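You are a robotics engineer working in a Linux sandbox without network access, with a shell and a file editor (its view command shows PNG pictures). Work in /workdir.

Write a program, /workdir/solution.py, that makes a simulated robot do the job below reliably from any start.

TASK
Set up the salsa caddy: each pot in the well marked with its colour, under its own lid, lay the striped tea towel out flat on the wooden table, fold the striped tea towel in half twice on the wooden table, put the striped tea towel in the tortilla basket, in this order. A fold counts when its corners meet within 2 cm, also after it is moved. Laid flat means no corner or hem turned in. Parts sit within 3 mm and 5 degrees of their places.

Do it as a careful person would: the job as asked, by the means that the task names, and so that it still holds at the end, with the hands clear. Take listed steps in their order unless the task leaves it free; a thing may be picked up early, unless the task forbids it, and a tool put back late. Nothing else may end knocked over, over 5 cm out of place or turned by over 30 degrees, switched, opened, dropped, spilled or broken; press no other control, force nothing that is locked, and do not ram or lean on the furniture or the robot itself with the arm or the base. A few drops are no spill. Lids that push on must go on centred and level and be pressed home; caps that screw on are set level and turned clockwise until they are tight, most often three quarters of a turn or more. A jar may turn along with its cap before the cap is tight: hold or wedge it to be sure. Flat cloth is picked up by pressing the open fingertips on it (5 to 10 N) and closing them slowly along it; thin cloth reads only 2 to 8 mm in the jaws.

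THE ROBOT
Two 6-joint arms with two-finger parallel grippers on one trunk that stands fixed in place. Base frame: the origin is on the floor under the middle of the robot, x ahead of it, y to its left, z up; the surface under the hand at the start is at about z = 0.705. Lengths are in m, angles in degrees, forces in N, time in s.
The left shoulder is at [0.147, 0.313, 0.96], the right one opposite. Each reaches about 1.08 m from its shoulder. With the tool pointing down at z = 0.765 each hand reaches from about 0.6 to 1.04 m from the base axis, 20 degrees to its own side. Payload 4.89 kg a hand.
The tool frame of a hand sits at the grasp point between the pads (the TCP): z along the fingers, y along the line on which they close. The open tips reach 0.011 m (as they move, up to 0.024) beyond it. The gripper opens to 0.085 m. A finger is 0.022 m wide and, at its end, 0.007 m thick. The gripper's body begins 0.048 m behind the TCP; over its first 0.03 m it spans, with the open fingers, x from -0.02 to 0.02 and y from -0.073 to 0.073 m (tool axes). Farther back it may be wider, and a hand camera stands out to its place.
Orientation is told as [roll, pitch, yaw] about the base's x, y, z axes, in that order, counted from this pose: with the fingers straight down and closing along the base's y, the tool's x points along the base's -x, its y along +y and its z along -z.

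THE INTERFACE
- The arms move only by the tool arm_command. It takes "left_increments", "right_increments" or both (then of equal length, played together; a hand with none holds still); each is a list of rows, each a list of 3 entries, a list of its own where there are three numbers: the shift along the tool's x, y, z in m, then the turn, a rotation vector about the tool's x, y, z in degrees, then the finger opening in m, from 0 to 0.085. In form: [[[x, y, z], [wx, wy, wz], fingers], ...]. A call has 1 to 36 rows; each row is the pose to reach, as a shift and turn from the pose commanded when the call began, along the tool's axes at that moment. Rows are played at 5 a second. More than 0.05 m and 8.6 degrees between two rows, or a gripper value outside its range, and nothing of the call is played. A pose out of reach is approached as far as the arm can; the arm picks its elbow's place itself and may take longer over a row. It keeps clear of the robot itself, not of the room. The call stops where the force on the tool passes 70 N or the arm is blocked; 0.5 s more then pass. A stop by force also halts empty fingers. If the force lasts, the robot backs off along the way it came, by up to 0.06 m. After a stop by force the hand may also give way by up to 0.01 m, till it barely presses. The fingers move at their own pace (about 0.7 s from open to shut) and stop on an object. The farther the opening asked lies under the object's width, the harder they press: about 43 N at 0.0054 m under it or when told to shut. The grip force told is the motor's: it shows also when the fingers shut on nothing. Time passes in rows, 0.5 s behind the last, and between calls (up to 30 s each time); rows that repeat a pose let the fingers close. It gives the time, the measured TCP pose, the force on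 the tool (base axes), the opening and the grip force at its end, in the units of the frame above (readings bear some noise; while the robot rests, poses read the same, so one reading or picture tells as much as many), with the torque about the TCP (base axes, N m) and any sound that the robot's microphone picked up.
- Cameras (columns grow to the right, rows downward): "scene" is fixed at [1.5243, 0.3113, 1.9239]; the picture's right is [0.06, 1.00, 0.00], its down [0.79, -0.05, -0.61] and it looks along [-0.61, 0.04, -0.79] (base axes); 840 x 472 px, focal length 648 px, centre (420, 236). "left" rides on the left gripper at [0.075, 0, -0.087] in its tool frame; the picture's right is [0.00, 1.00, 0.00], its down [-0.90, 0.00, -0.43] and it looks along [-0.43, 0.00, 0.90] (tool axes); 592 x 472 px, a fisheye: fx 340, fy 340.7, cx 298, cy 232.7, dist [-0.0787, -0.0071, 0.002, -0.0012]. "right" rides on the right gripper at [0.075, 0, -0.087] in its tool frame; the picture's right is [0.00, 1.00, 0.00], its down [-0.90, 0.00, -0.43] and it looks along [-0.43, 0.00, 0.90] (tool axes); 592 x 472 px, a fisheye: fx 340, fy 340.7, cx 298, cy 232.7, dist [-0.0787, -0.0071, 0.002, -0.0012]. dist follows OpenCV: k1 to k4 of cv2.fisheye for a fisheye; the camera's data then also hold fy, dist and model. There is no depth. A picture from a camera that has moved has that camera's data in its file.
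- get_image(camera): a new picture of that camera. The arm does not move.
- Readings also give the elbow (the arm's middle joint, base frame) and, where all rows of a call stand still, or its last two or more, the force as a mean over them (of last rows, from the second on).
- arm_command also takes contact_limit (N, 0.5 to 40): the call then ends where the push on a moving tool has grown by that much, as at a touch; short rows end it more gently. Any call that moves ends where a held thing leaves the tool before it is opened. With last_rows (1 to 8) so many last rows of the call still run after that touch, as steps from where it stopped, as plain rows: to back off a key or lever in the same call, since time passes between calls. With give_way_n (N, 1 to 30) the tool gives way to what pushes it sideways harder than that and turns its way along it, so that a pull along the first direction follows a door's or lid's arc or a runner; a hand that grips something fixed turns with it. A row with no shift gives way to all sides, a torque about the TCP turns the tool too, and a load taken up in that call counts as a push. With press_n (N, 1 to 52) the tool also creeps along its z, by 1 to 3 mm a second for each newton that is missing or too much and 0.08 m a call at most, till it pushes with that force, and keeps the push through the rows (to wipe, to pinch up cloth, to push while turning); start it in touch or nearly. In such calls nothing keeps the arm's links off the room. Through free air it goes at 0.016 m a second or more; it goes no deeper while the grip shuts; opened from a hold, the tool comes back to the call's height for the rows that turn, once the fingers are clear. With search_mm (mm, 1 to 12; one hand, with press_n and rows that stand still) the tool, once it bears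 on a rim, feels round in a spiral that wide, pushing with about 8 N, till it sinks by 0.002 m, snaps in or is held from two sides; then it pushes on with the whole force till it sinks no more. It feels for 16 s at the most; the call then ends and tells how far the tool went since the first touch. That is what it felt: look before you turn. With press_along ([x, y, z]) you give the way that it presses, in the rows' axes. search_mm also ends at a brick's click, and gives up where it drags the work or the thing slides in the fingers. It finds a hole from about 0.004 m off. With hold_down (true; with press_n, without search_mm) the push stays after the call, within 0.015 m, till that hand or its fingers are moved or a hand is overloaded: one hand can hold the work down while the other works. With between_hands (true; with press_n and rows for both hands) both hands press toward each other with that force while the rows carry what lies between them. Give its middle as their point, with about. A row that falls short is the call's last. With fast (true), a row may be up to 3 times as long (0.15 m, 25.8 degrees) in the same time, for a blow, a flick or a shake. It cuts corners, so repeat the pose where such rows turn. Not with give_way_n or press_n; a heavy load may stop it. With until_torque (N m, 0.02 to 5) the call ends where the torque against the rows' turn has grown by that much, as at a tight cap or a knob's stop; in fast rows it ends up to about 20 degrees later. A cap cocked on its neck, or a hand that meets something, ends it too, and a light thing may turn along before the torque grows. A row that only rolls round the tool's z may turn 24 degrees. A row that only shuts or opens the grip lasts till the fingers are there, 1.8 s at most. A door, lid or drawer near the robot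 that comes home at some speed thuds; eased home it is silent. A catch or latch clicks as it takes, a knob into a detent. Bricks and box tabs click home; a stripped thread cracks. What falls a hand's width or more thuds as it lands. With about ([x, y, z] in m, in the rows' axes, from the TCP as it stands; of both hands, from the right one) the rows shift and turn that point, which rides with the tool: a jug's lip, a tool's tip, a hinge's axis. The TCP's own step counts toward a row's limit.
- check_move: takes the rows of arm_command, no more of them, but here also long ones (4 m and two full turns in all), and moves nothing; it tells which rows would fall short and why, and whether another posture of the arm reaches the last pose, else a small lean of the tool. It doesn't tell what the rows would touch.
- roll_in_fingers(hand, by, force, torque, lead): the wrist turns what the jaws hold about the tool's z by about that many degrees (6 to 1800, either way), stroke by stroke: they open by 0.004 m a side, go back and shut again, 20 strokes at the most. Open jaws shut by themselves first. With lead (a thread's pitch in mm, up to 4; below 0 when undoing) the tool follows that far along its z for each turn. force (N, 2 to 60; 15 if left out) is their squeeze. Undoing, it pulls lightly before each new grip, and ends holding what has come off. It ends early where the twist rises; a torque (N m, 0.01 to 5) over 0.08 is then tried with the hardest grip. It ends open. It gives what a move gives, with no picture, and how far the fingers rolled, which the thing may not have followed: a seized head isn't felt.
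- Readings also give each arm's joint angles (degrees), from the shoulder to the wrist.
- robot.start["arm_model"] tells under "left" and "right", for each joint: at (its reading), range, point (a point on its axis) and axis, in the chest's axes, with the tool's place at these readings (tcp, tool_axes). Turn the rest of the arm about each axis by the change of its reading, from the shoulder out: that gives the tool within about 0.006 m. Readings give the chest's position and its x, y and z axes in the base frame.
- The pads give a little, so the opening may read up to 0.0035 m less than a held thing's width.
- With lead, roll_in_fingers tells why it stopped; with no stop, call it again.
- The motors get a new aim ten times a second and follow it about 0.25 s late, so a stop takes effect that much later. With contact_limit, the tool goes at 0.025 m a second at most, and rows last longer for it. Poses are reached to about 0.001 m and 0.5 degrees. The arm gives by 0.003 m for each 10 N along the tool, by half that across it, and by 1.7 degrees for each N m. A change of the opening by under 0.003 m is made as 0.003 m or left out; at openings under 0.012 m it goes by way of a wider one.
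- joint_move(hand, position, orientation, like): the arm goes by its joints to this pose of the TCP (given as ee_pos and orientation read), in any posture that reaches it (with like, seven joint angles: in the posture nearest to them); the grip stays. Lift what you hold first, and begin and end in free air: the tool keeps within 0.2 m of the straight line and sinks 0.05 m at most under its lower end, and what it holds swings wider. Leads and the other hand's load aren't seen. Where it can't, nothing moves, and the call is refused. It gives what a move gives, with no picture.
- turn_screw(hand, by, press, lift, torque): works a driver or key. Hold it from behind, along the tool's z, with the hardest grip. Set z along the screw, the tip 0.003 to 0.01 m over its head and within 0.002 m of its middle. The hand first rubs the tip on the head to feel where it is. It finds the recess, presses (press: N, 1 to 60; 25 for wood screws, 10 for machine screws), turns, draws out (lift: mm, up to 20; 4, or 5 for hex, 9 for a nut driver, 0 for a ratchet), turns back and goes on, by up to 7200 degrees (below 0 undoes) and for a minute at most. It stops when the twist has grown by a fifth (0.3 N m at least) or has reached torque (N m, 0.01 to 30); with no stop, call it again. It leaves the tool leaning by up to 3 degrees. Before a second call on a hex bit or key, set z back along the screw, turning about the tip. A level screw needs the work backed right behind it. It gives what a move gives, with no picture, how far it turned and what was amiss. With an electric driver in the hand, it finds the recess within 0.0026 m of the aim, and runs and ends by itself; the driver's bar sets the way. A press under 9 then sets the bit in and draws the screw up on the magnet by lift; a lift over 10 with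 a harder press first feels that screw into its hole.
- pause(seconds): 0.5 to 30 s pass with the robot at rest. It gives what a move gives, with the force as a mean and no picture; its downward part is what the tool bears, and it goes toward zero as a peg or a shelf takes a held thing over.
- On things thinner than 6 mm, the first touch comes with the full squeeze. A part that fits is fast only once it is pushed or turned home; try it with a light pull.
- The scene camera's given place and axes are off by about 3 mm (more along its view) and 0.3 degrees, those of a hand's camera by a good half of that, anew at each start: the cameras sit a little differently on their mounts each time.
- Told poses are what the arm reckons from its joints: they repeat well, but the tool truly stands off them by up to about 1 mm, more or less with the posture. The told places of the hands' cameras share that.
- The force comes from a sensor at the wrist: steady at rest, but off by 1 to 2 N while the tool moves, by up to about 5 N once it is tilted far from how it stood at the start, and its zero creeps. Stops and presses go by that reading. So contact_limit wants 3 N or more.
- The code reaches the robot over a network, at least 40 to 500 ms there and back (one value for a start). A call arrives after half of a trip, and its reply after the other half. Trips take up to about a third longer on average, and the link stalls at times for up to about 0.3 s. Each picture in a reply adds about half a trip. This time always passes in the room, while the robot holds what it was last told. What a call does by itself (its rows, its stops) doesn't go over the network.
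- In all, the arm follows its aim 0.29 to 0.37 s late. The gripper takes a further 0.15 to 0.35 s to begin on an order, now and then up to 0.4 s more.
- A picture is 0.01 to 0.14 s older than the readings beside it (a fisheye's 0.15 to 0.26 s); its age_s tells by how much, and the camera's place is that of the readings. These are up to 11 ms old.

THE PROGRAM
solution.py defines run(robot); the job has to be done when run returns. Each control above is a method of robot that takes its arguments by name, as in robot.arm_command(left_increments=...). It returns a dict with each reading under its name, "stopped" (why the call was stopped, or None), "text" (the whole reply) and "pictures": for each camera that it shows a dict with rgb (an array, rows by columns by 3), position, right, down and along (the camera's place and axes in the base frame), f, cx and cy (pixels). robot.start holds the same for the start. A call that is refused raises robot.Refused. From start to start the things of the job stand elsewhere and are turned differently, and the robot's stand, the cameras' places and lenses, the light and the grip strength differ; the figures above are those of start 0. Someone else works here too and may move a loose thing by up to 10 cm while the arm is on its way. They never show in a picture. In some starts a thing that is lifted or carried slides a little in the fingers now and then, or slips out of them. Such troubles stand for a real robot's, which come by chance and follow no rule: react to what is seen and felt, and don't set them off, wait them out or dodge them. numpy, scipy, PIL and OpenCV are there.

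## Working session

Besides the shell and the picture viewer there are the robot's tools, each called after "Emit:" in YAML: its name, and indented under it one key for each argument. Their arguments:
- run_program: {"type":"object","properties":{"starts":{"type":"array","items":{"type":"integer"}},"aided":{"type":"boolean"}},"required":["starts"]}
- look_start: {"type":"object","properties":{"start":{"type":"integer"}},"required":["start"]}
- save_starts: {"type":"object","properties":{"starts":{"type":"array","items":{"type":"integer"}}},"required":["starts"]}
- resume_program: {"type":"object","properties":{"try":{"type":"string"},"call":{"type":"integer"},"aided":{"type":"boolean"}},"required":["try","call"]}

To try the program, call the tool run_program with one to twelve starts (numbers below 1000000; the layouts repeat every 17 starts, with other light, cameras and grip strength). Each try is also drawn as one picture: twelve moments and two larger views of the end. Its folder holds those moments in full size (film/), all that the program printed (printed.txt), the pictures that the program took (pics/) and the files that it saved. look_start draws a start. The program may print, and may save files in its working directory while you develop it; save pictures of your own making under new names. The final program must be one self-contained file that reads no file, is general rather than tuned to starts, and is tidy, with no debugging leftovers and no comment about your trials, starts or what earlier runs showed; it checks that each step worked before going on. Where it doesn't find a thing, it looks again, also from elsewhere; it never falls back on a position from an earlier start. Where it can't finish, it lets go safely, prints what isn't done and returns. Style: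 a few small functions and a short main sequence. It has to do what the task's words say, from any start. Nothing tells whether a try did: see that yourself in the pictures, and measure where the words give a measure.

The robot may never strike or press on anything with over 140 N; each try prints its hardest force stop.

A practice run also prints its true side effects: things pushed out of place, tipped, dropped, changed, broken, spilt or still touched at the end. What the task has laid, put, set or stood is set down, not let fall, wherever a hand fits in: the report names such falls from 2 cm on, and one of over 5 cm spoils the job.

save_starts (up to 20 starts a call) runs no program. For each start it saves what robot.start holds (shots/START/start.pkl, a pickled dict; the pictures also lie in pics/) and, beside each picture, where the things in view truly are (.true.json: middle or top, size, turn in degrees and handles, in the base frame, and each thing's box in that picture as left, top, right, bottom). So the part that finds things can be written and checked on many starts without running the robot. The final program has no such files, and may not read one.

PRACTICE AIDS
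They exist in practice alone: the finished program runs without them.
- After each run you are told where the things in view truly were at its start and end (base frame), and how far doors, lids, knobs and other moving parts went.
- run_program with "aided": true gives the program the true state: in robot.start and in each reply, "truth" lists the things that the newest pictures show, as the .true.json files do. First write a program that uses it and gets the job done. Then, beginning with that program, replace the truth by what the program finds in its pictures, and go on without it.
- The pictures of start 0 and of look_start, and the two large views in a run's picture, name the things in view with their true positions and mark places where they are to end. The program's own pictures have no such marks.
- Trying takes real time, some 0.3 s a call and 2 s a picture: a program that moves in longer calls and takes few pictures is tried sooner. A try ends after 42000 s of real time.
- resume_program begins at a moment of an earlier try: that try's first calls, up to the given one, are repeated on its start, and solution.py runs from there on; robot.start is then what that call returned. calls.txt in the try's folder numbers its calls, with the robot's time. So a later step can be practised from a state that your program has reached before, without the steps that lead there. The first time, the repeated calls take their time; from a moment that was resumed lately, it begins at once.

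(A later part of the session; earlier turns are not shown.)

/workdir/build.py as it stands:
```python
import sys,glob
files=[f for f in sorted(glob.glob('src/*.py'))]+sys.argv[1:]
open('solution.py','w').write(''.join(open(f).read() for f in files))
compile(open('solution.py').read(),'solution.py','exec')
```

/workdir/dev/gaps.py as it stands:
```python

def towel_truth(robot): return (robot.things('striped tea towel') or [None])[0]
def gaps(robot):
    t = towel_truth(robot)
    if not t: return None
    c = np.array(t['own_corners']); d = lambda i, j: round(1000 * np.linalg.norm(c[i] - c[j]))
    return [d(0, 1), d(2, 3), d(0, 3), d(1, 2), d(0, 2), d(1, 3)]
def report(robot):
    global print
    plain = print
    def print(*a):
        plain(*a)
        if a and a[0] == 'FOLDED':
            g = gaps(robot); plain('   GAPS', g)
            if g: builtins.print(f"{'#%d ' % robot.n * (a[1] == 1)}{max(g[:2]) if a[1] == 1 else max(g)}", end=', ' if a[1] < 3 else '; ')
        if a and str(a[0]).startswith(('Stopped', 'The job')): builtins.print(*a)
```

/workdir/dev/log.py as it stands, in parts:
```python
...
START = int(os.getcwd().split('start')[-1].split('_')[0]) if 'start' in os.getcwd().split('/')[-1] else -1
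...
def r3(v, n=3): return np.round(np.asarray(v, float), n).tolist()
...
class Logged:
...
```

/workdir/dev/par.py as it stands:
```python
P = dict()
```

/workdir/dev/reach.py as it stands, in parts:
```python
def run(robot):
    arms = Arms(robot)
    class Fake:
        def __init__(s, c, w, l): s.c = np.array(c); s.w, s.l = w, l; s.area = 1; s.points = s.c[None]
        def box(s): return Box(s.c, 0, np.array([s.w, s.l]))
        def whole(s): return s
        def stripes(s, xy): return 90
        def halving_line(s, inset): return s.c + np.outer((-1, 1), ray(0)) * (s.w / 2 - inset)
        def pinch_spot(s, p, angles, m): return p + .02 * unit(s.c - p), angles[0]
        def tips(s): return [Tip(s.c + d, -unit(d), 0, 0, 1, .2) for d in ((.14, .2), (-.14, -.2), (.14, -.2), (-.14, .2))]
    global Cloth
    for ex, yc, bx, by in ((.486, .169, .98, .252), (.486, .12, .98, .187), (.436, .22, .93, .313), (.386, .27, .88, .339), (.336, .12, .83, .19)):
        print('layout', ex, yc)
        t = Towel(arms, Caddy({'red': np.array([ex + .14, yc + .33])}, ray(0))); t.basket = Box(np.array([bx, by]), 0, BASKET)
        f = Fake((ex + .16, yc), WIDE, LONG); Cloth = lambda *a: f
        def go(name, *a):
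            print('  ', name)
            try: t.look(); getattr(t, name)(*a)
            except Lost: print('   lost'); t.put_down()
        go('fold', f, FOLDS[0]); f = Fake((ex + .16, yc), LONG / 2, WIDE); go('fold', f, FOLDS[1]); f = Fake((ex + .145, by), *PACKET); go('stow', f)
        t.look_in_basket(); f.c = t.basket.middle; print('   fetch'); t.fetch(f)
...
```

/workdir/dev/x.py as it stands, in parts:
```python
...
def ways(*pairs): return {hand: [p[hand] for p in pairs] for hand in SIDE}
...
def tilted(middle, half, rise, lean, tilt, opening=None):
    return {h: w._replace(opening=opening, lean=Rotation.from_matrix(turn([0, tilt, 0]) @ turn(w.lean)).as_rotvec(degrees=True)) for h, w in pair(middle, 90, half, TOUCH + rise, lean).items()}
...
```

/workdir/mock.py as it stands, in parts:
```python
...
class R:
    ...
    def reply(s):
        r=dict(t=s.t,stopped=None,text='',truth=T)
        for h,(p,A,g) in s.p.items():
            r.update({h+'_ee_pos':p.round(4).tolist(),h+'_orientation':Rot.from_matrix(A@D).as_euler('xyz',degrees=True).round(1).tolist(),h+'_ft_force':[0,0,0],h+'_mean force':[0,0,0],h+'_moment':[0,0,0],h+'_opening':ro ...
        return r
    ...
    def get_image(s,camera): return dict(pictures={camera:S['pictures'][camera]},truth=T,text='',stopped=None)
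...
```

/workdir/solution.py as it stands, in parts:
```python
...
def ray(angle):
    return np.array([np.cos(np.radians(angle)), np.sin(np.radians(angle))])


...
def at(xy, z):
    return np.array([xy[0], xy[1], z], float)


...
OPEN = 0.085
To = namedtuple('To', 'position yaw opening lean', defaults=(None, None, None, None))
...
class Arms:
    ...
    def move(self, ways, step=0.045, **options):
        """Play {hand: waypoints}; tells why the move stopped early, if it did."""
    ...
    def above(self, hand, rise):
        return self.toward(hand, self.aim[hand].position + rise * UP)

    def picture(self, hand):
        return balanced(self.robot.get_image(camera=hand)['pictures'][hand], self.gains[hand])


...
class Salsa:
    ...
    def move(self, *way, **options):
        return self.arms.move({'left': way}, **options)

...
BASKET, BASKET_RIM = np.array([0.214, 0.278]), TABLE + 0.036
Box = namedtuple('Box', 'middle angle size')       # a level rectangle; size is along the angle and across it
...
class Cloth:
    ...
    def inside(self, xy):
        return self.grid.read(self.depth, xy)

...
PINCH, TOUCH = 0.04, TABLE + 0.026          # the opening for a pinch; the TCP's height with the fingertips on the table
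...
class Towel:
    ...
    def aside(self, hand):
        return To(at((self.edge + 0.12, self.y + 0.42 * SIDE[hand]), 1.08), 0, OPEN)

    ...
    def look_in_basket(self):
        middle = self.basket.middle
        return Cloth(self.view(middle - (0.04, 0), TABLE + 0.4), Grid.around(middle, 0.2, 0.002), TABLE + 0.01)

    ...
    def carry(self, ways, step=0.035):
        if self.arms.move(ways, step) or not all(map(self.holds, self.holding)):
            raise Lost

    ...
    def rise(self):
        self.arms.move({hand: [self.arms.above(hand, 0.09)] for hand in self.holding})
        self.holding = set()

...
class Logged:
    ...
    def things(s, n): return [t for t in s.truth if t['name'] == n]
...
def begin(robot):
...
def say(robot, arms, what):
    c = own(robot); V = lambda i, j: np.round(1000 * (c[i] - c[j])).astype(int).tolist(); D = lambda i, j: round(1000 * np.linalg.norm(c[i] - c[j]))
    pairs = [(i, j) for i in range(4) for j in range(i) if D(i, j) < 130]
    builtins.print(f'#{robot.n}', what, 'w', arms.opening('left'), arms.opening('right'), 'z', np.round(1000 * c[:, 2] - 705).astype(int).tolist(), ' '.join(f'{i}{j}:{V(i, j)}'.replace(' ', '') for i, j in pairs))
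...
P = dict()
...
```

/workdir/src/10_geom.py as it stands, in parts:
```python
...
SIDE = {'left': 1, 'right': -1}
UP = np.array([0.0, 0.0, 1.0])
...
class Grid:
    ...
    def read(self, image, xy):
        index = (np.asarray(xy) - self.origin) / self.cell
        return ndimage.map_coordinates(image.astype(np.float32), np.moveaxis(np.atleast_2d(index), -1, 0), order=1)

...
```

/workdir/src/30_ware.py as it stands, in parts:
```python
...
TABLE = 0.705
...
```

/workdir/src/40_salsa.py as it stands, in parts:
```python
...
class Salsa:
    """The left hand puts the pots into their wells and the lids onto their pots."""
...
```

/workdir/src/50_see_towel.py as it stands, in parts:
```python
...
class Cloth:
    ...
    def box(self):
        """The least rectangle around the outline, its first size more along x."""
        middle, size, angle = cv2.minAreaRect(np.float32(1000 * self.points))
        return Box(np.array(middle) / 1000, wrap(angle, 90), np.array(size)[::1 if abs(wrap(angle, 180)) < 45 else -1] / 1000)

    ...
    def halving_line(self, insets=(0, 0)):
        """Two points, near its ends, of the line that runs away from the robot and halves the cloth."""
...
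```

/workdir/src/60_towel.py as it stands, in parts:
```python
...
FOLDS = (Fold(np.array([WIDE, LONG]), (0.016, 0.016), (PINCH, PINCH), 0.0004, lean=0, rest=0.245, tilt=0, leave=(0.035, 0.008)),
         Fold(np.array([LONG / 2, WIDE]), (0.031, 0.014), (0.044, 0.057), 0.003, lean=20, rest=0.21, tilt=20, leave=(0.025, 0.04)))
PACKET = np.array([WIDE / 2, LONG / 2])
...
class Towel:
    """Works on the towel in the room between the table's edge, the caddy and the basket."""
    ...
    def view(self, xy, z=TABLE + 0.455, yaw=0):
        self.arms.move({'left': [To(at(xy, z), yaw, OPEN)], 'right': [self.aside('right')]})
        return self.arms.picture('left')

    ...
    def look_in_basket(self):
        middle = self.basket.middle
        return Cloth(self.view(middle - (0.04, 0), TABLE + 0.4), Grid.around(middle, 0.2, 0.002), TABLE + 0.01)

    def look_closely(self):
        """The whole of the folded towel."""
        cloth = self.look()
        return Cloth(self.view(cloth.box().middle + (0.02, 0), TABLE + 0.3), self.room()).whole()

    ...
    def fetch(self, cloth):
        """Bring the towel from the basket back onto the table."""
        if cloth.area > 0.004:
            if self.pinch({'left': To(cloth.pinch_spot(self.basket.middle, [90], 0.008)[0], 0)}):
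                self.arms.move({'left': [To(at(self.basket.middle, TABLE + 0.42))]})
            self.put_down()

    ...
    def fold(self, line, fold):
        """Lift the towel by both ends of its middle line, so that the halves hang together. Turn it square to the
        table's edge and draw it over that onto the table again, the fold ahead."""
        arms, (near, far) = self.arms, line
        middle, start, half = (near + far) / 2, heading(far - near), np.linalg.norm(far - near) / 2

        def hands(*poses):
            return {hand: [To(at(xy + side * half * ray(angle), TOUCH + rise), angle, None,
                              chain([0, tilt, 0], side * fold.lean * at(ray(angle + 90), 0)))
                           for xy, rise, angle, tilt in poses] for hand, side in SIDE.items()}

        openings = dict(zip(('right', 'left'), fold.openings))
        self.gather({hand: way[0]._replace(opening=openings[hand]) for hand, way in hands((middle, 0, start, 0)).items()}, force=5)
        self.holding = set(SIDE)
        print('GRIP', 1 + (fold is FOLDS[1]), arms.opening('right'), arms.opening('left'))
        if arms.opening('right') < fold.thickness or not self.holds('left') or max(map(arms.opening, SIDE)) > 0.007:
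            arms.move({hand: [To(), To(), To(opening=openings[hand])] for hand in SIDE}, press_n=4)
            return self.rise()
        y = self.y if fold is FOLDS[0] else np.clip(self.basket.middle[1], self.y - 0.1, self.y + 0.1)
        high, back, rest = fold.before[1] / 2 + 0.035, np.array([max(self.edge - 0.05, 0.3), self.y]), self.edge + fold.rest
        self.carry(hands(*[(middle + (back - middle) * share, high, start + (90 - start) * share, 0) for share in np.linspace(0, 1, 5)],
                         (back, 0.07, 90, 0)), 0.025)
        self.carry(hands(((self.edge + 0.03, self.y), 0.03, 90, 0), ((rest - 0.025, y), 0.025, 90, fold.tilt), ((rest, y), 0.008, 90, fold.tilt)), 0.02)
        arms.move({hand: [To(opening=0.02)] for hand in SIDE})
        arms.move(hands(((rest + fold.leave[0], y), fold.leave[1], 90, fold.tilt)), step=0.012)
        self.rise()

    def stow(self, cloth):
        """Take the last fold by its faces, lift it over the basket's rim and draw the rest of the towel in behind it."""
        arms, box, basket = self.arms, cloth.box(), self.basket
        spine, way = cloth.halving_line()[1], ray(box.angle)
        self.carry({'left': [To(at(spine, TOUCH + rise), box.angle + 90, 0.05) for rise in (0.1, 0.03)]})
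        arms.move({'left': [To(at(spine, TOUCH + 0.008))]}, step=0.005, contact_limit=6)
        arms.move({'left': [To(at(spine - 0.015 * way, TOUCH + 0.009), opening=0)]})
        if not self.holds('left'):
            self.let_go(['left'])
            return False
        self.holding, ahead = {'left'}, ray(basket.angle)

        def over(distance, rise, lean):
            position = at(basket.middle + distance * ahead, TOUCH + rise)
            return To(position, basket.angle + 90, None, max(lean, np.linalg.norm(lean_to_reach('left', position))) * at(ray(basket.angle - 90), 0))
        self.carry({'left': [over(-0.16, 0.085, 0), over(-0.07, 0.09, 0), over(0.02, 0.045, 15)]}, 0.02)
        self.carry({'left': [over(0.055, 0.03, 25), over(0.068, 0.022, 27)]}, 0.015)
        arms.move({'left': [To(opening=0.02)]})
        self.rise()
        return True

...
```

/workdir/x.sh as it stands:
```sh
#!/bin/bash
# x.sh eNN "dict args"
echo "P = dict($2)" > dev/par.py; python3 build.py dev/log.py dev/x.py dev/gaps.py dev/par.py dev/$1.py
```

View /workdir/viz/b.png

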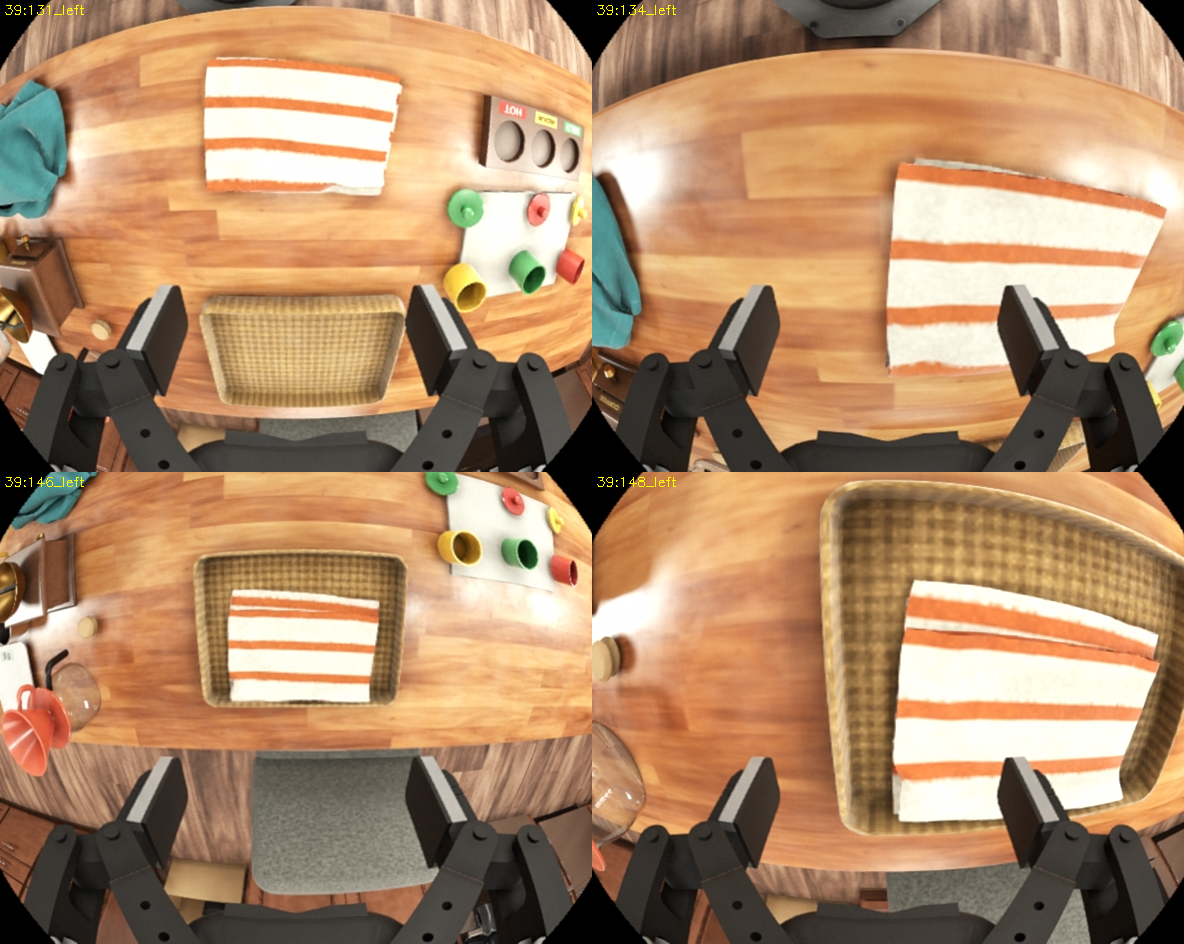

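```bash
cd /workdir
grep -n "def side_view" -A4 runs/034_start39/solution.py; grep -n "def basket_at" runs/035_start39/solution.py; tail -18 runs/046_start39/calls.txt | cut -c1-100 | head -8
cat > dev/e39.py <<'EOF'
def basket_at(robot): return [b['middle'] for b in robot.things('tortilla basket') if 'middle' in b]
def run(robot):
    robot, arms, t = begin(robot); t.basket = Box(np.array([.83, .183]), 0, BASKET); basket = t.basket
    spine, angle = np.array([0.5583 + P.get('dx', 0), 0.1705]), -3; way = ray(angle); tilt = P['tilt']; o = P['o']
    L = lambda *w, **k: arms.move({'left': list(w)}, **k)
    xy = spine + (o / 2 + 0.0255 * np.sin(np.radians(tilt)) - P['bite']) * way; lean = tilt * at(ray(angle + 90), 0)
    L(To(at(xy, TOUCH + 0.12), angle + 90, o, lean), To(at(xy, TOUCH + 0.03)))
    arms.move({'right': [To(at((0.53, -0.03), 0.9), 90, OPEN, np.array([45., 0, 0])), To(at((0.53, -0.02), 0.775), 90, OPEN, np.array([45., 0, 0]))]})
    L(arms.above('left', -0.035), step=0.005, contact_limit=4); arms.picture('right')
    L(To(), To(), press_n=P['f'])
    aim = arms.aim['left']
    L(*[aim._replace(position=aim.position - k * (o - 0.012) / 2 * at(way, 0), opening=o + k * (0.012 - o)) for k in (1 / 3, 2 / 3, 1)], step=0.004, press_n=P['f']); say(robot, arms, 'swept'); arms.picture('right')
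    L(arms.above('left', 0.003)._replace(opening=0)); say(robot, arms, 'shut'); arms.picture('right')
    t.holding, ahead = {'left'}, ray(basket.angle)
    def over(distance, rise, lean):
        position = at(basket.middle + distance * ahead, TOUCH + rise)
        return To(position, basket.angle + 90, None, lean * at(ray(basket.angle - 90), 0))
    t.carry({'left': [over(-0.16, 0.085, 0)]}, 0.02); say(robot, arms, 'before'); arms.picture('right')
    t.carry({'left': [over(-0.07, 0.09, 0), over(0.02, 0.045, 15)], 'right': [arms.above('right', 0.1), t.aside('right')]}, 0.02); say(robot, arms, 'down')
    t.carry({'left': [over(0.055, 0.03, 25), over(0.068, 0.022, 27)]}, 0.015); say(robot, arms, 'in')
    L(To(opening=0.02)); t.rise(); say(robot, arms, f'released {basket_at(robot)}')
    t.look_in_basket()
EOF
./x.sh e39 "tilt=13,o=.05,bite=.024,f=3"; python3 mock.py 0 2>&1 | tail -3
```

```text
1189:def side_view(arms, x, y): arms.move({'right': [To(at((x, y), TABLE + 0.2), 90, OPEN, np.array([45, 0, 0])), To(at((x, y), TABLE + 0.07), 90, OPEN, np.array([45, 0, 0]))]}); arms.picture('right')
1190-def run(robot):
1191-    robot, arms, t = begin(robot)
1192-    for h in SIDE: arms.aim[h] = arms.aim[h]._replace(opening=0)
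1193-    l, r = arms.position('left')[:2], arms.position('right')[:2]; t.holding = set(SIDE); half = np.linalg.norm(l - r) / 2; b = t.basket; y = b.middle[1]; x = t.edge + 0.21
1188:def basket_at(robot): return [b['centre'] for b in robot.things('tortilla basket') if 'centre' in b]
100 207.6 s get_image
101 209.7 s arm_command
102 209.9 s get_image
103 213.0 s arm_command
104 213.2 s get_image
105 216.9 s arm_command
106 218.7 s arm_command
107 220.3 s arm_command
#13 in w 0.002 0.085 z [1, 1, 1, 1] 20:[53,106,0] 21:[69,-40,0]
#15 released [] w 0.02 0.085 z [1, 1, 1, 1] 20:[53,106,0] 21:[69,-40,0]
ok, t 24
```

```bash
cd /workdir; sed -i "s/return \[b\['middle'\] for b in robot.things('tortilla basket') if 'middle' in b\]/return [b['centre'] for b in robot.things('tortilla basket') if 'centre' in b]/" dev/e39.py; ./x.sh e39 "tilt=13,o=.05,bite=.024,f=3"
```

```text
(no output)
```

Emit:
resume_program:
  try: "046_start39"
  call: 104
  aided: true

```text
start 39: the program ran to its end; ended at 245 s after 17 calls; force stops 0; side effects: none; picture: runs/047_start39/film.png
truly, at the start (base frame, m): salsa pot middle [0.668, 0.537, 0.738], turned 88.0 degrees; salsa lid middle [0.574, 0.394, 0.726], turned -50.0 degrees; salsa pot middle [0.686, 0.415, 0.738], turned -78.0 degrees; salsa lid middle [0.568, 0.658, 0.726], turned 167.0 degrees; salsa pot middle [0.668, 0.665, 0.736], turned 127.0 degrees; salsa lid middle [0.57, 0.539, 0.728], turned -133.0 degrees; striped tea towel middle [0.519, 0.18, 0.73], its own corners [[0.504, 0.141, 0.706], [0.494, 0.3, 0.706], [0.535, 0.242, 0.706], [0.531, 0.019, 0.706]], 22% lying open; wooden table top [0.686, -0.136, 0.705], turned 0.0 degrees; tortilla basket top [0.79, 0.19, 0.709], turned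 -87.0 degrees; salsa caddy middle [0.467, 0.52, 0.717], turned -90.0 degrees; salsa pot board middle [0.635, 0.531, 0.709], turned -87.0 degrees; coffee mill crank middle [0.69, -0.337, 0.903], turned to 0.0 degrees (shut 0.0, open 360.0); tortilla basket middle [0.79, 0.19, 0.725], turned -87.0 degrees
truly, at the end (base frame, m): salsa pot middle [0.668, 0.537, 0.738], turned 88.0 degrees; salsa lid middle [0.574, 0.394, 0.726], turned -50.0 degrees; salsa pot middle [0.686, 0.415, 0.738], turned -78.0 degrees; salsa lid middle [0.568, 0.658, 0.726], turned 167.0 degrees; salsa pot middle [0.668, 0.665, 0.736], turned 127.0 degrees; salsa lid middle [0.57, 0.539, 0.728], turned -133.0 degrees; striped tea towel middle [0.84, 0.184, 0.713], its own corners [[0.756, 0.088, 0.712], [0.773, 0.083, 0.71], [0.769, 0.078, 0.717], [0.758, 0.083, 0.713]], 26% lying open; wooden table top [0.686, -0.136, 0.705], turned 0.0 degrees; tortilla basket top [0.825, 0.185, 0.709], turned -90.0 degrees; coffee mill crank middle [0.69, -0.337, 0.903], turned to 0.0 degrees (shut 0.0, open 360.0); teal gym shorts middle [0.47, -0.283, 0.74], its own corners (two of the hem, then the upper outer ends) [[0.519, -0.294, 0.706], [0.514, -0.177, 0.706], [0.403, -0.164, 0.71], [0.38, -0.312, 0.707]], the middle of its top edge [0.449, -0.206, 0.706], 18% lying open; tortilla basket middle [0.825, 0.185, 0.725], turned -90.0 degrees; coffee mill middle [0.69, -0.27, 0.788], turned -90.0 degrees; coffee mill drawer middle [0.668, -0.27, 0.737], slid to 0.0 (shut 0.0, open 0.075); mug middle [0.644, -0.431, 0.751], turned 150.0 degrees
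truly, parts that move: coffee mill crank turns from 0 (shut) to 360 (open) degrees: 0 at the start, 0 to 0 on the way, 0 at the end; coffee mill drawer slides from 0 (shut) to 75 (open) mm: 0 at the start, 0 to 0 on the way, 0 at the end
#6 swept w 0.0122 0.0848 z [3, 1, 6, 3] 10:[15,-5,-2] 20:[2,-8,3] 21:[-13,-3,5] 30:[4,-4,0] 31:[-11,1,2] 32:[2,4,-3]
#8 shut w 0.0019 0.0848 z [3, 1, 6, 3] 10:[14,-5,-2] 20:[2,-9,3] 21:[-12,-4,5] 30:[4,-5,0] 31:[-10,0,2] 32:[2,4,-3]
#10 before w 0.0019 0.0848 z [2, 1, 5, 3] 10:[16,-4,-1] 20:[8,-6,3] 21:[-8,-2,4] 30:[4,-5,1] 31:[-12,-1,2] 32:[-4,1,-2]
#12 down w 0.0019 0.0848 z [12, 5, 12, 12] 10:[16,-4,-7] 20:[13,-9,0] 21:[-3,-5,7] 30:[2,-4,0] 31:[-14,0,7] 32:[-11,5,0]
#13 in w 0.0019 0.0848 z [7, 5, 11, 8] 10:[17,-5,-2] 20:[14,-10,4] 21:[-3,-5,6] 30:[2,-5,1] 31:[-15,0,3] 32:[-12,5,-3]
#15 released [[0.825, 0.185, 0.725]] w 0.0198 0.0848 z [7, 5, 12, 8] 10:[17,-5,-2] 20:[13,-10,5] 21:[-4,-5,7] 30:[2,-5,1] 31:[-15,0,3] 32:[-11,5,-4]
```

```bash
cd /workdir; cat > zs.py <<'EOF'
import glob,cv2,numpy as np,sys
ims=[]
for r in sys.argv[1:]:
    for f in [f for f in sorted(glob.glob(f'runs/{r}_start*/pics/*right.png')) if '/000_' not in f]:
        im=np.ascontiguousarray(cv2.resize(cv2.imread(f)[230:420,190:400],None,fx=1.7,fy=1.7,interpolation=cv2.INTER_CUBIC)[::-1,::-1]); cv2.putText(im,r+' '+f[-13:-10],(2,12),0,.4,(255,0,0)); ims.append(im)
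n=min(len(ims),4); ims+=[0*ims[0]]*(-len(ims)%n)
cv2.imwrite('viz/b.png',np.vstack([np.hstack(ims[i:i+n]) for i in range(0,len(ims),n)]))
EOF
python3 zs.py 047; grep -v TOWEL runs/047_start39/log.txt | cut -c1-110 | head -12
```

```text
#1 t=217/6 l [0.5654,0.1699,0.7607] o=[0.2,0.2,87.1] F=[-0.3,0.1,0.2] w=0.0506 g=0.0  
#2 t=221/14 r [0.5301,-0.02,0.7756] o=[0.1,-45.3,90.0] F=[0.7,-1.2,0.1] w=0.0848 g=0.0  
#3 t=223/26 l [0.5659,0.17,0.7303] o=[-0.1,0.0,87.1] F=[0.3,-0.4,1.1] w=0.0506 g=0.3 {'contact_limit': 4} stop
#4 PIC right
#5 t=225/35 l [0.5654,0.1698,0.7301] o=[-0.1,0.0,87.0] F=[1.4,0.1,2.4] w=0.0506 g=0.1 {'press_n': 3} 
#6 t=227/47 l [0.5468,0.1705,0.7332] o=[0.0,0.1,87.0] F=[1.9,0.3,2.8] w=0.0122 g=0.1 {'press_n': 3} 
#7 PIC right
#8 t=229/64 l [0.546,0.1709,0.735] o=[0.1,0.1,87.0] F=[1.1,0.0,-0.6] w=0.0019 g=33.7  
#9 PIC right
#10 t=232/82 l [0.6692,0.1832,0.8147] o=[0.1,0.0,89.8] F=[0.0,-0.2,-0.3] w=0.0019 g=33.7  
#11 PIC right
#12 t=237/117 l [0.8492,0.1835,0.7755] o=[-14.9,-0.1,89.9] F=[-0.3,0.0,-0.1] w=0.0019 g=33.9  
```

View /workdir/viz/b.png

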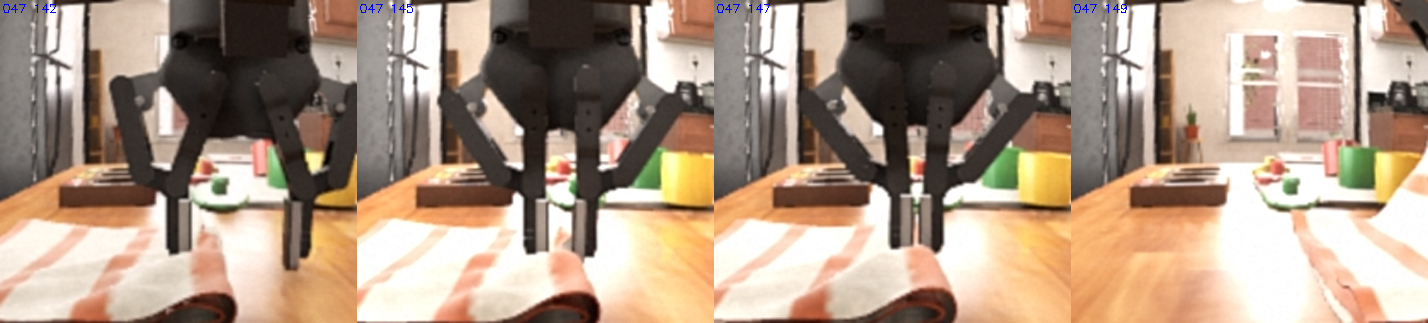

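```bash
cd /workdir
cat > dev/e40.py <<'EOF'
def basket_at(robot): return [b['centre'] for b in robot.things('tortilla basket') if 'centre' in b]
def run(robot):
    robot, arms, t = begin(robot); t.basket = Box(np.array([.83, .183]), 0, BASKET); basket = t.basket
    for h in SIDE: arms.aim[h] = arms.aim[h]._replace(opening=0)
    l, r = arms.position('left')[:2], arms.position('right')[:2]; t.holding = set(SIDE); half = np.linalg.norm(l - r) / 2; y = .185; x = t.edge + 0.21; tilt = P['tilt']
    t.carry(ways(tilted((t.edge + 0.03, t.y), half, 0.03, 20, 0), tilted((x - 0.025, y), half, 0.025, 20, tilt), tilted((x, y), half, P['rise'], 20, tilt)), 0.02); say(robot, arms, 'drawn')
    arms.move({hand: [To(opening=0.022)] for hand in SIDE})
    arms.move(ways(tilted((x + 0.04 * np.tan(np.radians(tilt)), y), half, P['rise'] + 0.04, 20, tilt)), step=0.02)
    t.rise(); say(robot, arms, f"released top {robot.things('striped tea towel')[0]['top_z']}")
    cloth = t.look_closely(); near, far = cloth.halving_line(); builtins.print(x, r3(near), r3(far), r3(cloth.box().size), cloth.box().angle)
    L = lambda *w, **k: arms.move({'left': list(w)}, **k); lean = np.array([0, P['gtilt'], 0]); dx = 0.0255 * np.sin(np.radians(P['gtilt']))
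    y = far[1]; L(To(at((x + P['a'] + dx, y), TOUCH + 0.1), 90, 0.05, lean))
    arms.move({'right': [To(at((0.53, -0.03), 0.9), 90, OPEN, np.array([45., 0, 0])), To(at((0.53, -0.02), 0.785), 90, OPEN, np.array([45., 0, 0]))]})
    L(To(at((x + P['a'] + dx, y), TOUCH + P['z']), 90, 0.05, lean), step=0.02); arms.picture('right')
    L(*[To(at((x + P['a'] + dx + k * (P['b'] - P['a']), y), TOUCH + P['z'] + 0.002 * k), 90, 0.05 * (1 - k), lean) for k in (0.25, 0.5, 0.75, 1)]); say(robot, arms, 'shut'); arms.picture('right')
    t.holding, ahead = {'left'}, ray(basket.angle)
    def over(distance, rise, lean):
        position = at(basket.middle + distance * ahead, TOUCH + rise)
        return To(position, basket.angle + 90, None, lean * at(ray(basket.angle - 90), 0))
    t.carry({'left': [over(-0.16, 0.085, 0)]}, 0.02); say(robot, arms, 'before')
    t.carry({'left': [over(-0.07, 0.09, 0), over(0.02, 0.045, 15)], 'right': [arms.above('right', 0.1), t.aside('right')]}, 0.02); say(robot, arms, 'down')
    t.carry({'left': [over(0.055, 0.03, 25), over(0.068, 0.022, 27)]}, 0.015); say(robot, arms, 'in')
    L(To(opening=0.02)); t.rise(); say(robot, arms, f'released {basket_at(robot)}')
    t.look_in_basket()
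EOF
./x.sh e40 "tilt=12,rise=.008,gtilt=8,a=.012,b=-.002,z=.007"; python3 mock.py 0 2>&1 | tail -3; sed -n 92,93p runs/046_start39/calls.txt
```

```text
#17 in w 0.002 0.085 z [1, 1, 1, 1] 20:[53,106,0] 21:[69,-40,0]
#19 released [] w 0.02 0.085 z [1, 1, 1, 1] 20:[53,106,0] 21:[69,-40,0]
ok, t 34
92 194.1 s arm_command
93 198.1 s arm_command
```

Emit:
resume_program:
  try: "046_start39"
  call: 92
  aided: true

```text
start 39: the program ran to its end; ended at 235 s after 21 calls; force stops 0; side effects: none; picture: runs/048_start39/film.png
truly, at the start (base frame, m): salsa pot middle [0.668, 0.537, 0.738], turned 88.0 degrees; salsa lid middle [0.574, 0.394, 0.726], turned -50.0 degrees; salsa pot middle [0.686, 0.415, 0.738], turned -78.0 degrees; salsa lid middle [0.568, 0.658, 0.726], turned 167.0 degrees; salsa pot middle [0.668, 0.665, 0.736], turned 127.0 degrees; salsa lid middle [0.57, 0.539, 0.728], turned -133.0 degrees; striped tea towel middle [0.519, 0.18, 0.73], its own corners [[0.504, 0.141, 0.706], [0.494, 0.3, 0.706], [0.535, 0.242, 0.706], [0.531, 0.019, 0.706]], 22% lying open; wooden table top [0.686, -0.136, 0.705], turned 0.0 degrees; tortilla basket top [0.79, 0.19, 0.709], turned -87.0 degrees; salsa caddy middle [0.467, 0.52, 0.717], turned -90.0 degrees; salsa pot board middle [0.635, 0.531, 0.709], turned -87.0 degrees; coffee mill crank middle [0.69, -0.337, 0.903], turned to 0.0 degrees (shut 0.0, open 360.0); tortilla basket middle [0.79, 0.19, 0.725], turned -87.0 degrees
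truly, at the end (base frame, m): salsa pot middle [0.668, 0.537, 0.738], turned 88.0 degrees; salsa lid middle [0.574, 0.394, 0.726], turned -50.0 degrees; salsa pot middle [0.686, 0.415, 0.738], turned -78.0 degrees; salsa lid middle [0.568, 0.658, 0.726], turned 167.0 degrees; salsa pot middle [0.668, 0.665, 0.736], turned 127.0 degrees; salsa lid middle [0.57, 0.539, 0.728], turned -133.0 degrees; striped tea towel middle [0.84, 0.183, 0.714], its own corners [[0.754, 0.09, 0.712], [0.77, 0.085, 0.71], [0.769, 0.079, 0.716], [0.756, 0.084, 0.713]], 26% lying open; wooden table top [0.686, -0.136, 0.705], turned 0.0 degrees; tortilla basket top [0.825, 0.185, 0.709], turned -90.0 degrees; coffee mill crank middle [0.69, -0.337, 0.903], turned to 0.0 degrees (shut 0.0, open 360.0); teal gym shorts middle [0.47, -0.283, 0.74], its own corners (two of the hem, then the upper outer ends) [[0.519, -0.294, 0.706], [0.514, -0.177, 0.706], [0.403, -0.164, 0.71], [0.38, -0.312, 0.707]], the middle of its top edge [0.449, -0.206, 0.706], 18% lying open; tortilla basket middle [0.825, 0.185, 0.725], turned -90.0 degrees; coffee mill middle [0.69, -0.27, 0.788], turned -90.0 degrees; coffee mill drawer middle [0.668, -0.27, 0.737], slid to 0.0 (shut 0.0, open 0.075); mug middle [0.644, -0.431, 0.751], turned 150.0 degrees
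truly, parts that move: coffee mill crank turns from 0 (shut) to 360 (open) degrees: 0 at the start, 0 to 0 on the way, 0 at the end; coffee mill drawer slides from 0 (shut) to 75 (open) mm: 0 at the start, 0 to 0 on the way, 0 at the end
#1 drawn w 0.0067 0.0038 z [2, 1, 5, 3] 10:[15,-6,-1] 20:[1,-10,3] 21:[-14,-4,4] 30:[3,-6,1] 31:[-12,0,2] 32:[2,4,-2]
#4 released top 0.729 w 0.0221 0.0221 z [2, 1, 5, 3] 10:[15,-5,-1] 20:[1,-10,3] 21:[-14,-5,4] 30:[2,-6,1] 31:[-13,-1,2] 32:[1,4,-2]
0.55 [0.411, 0.183] [0.564, 0.173] [0.16, 0.227] -2.68377685546875
#13 shut w 0.0019 0.0851 z [1, 1, 5, 2] 10:[14,-6,0] 20:[2,-9,4] 21:[-12,-3,4] 30:[2,-6,1] 31:[-12,0,1] 32:[0,3,-3]
#15 before w 0.0019 0.0851 z [1, 1, 4, 2] 10:[16,-3,0] 20:[10,-6,3] 21:[-6,-3,3] 30:[3,-4,1] 31:[-13,-1,1] 32:[-7,2,-2]
#16 down w 0.0019 0.0851 z [16, 5, 13, 17] 10:[12,-3,-11] 20:[11,-9,-3] 21:[-1,-6,8] 30:[1,-5,1] 31:[-11,-2,12] 32:[-10,4,4]
#17 in w 0.0019 0.0851 z [7, 5, 11, 8] 10:[16,-5,-2] 20:[15,-11,4] 21:[-1,-6,6] 30:[2,-6,1] 31:[-14,-1,3] 32:[-13,5,-3]
#19 released [[0.825, 0.185, 0.725]] w 0.0198 0.0851 z [7, 5, 11, 8] 10:[16,-5,-2] 20:[15,-11,4] 21:[-1,-6,6] 30:[2,-6,1] 31:[-14,-1,3] 32:[-13,5,-3]
```

```bash
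cd /workdir; python3 zs.py 048 034
```

```text
(no output)
```

View /workdir/viz/b.png

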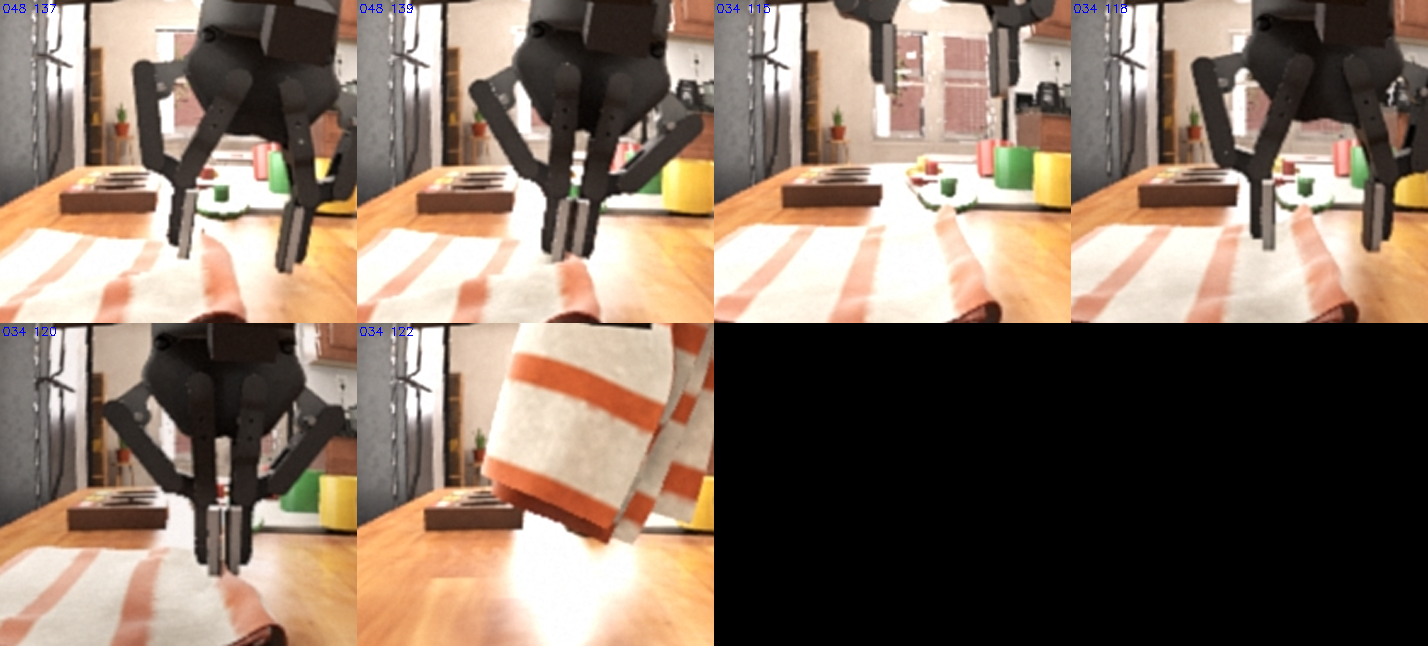

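```bash
cd /workdir
python3 - <<'EOF'
p='src/60_towel.py'; s=open(p).read()
def rep(a,b):
    global s
    assert a in s,a; s=s.replace(a,b)
rep("(0.044, 0.057), 0.003, lean=20, rest=0.21, tilt=20, leave=(0.025, 0.04))","(0.042, 0.056), 0.0024, lean=20, rest=0.21, tilt=12, leave=(0.008, 0.048))")
rep("max(map(arms.opening, SIDE)) > 0.007:","max(map(arms.opening, SIDE)) > 0.0075:")
rep("arms.move({'left': [To(at(spine - 0.015 * way, TOUCH + 0.009), opening=0)]})",
    "arms.move({'left': [To(at(spine - 0.016 * share * way, TOUCH + 0.008), opening=0.05 * (1 - share)) for share in (0.25, 0.5, 0.75, 1)]})")
rep("self.view(middle - (0.04, 0), TABLE + 0.4)","self.view(middle + (0.01, 0), TABLE + 0.3)")
open(p,'w').write(s)
EOF
cat > dev/full.py <<'EOF'

# dev wrapper: logs every call, reports truth at the checks; TOWEL_ONLY starts skip the pots; AGAIN repeats the towel
_run = run
def run(robot):
    robot = Logged(robot); report(robot)
    if TOWEL_ONLY(START): Salsa.set_up = Salsa.survey
    if AGAIN:
        once = Towel.put_away
        def put_away(self):
            while True:
                once(self); print('ACCEPTED'); builtins.print('ok', end=' ')
                if time.time() - robot.t0 > LIMIT - 1500: return
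                self.fetch(self.look_in_basket())
        Towel.put_away = put_away
    try: _run(robot)
    except TimeUp: builtins.print('TIME UP at', robot.n)
EOF
cat > dev/cfg.py <<'EOF'

LIMIT = 6000
TOWEL_ONLY = lambda s: True
AGAIN = True
EOF
sed -i "s/go('fold', f, FOLDS\[0\])/go('fold', f.halving_line(.016), FOLDS[0])/; s/go('fold', f, FOLDS\[1\])/go('fold', f.halving_line(.022), FOLDS[1])/; s/def halving_line(s, inset)/def halving_line(s, inset=0)/" dev/reach.py
sed -i 's/round(max(g,.002),4)/round(max(g,.003),4)/' mock.py
python3 build.py dev/reach.py && python3 mock.py 0 | grep -v "^   \(fold\|stow\|fetch\)$" | head -40
```

```text
layout 0.486 0.169
GRIP 1 0.003 0.003
GRIP 2 0.003 0.003
layout 0.486 0.12
GRIP 1 0.003 0.003
GRIP 2 0.003 0.003
layout 0.436 0.22
GRIP 1 0.003 0.003
GRIP 2 0.003 0.003
layout 0.386 0.27
GRIP 1 0.003 0.003
GRIP 2 0.003 0.003
layout 0.336 0.12
GRIP 1 0.003 0.003
GRIP 2 0.003 0.003
ok, t 431
```

```bash
cd /workdir; python3 - <<'EOF'
p='dev/gaps.py'; s=open(p).read()
s=s.replace("        if a and a[0] == 'FOLDED':","        if a and a[0] == 'GRIP' and a[1] == 2 and 'AGAIN' in globals(): robot.get_image(camera='right')\n        if a and a[0] == 'FOLDED':")
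open(p,'w').write(s)
EOF
python3 build.py dev/log.py dev/cfg.py dev/gaps.py dev/full.py && timeout 300 python3 mock.py 0 | tail -3
```

```text
Stopped because the towel does not lie flat. Not done: lay out, fold and stow the tea towel.
ok, t 1883
```

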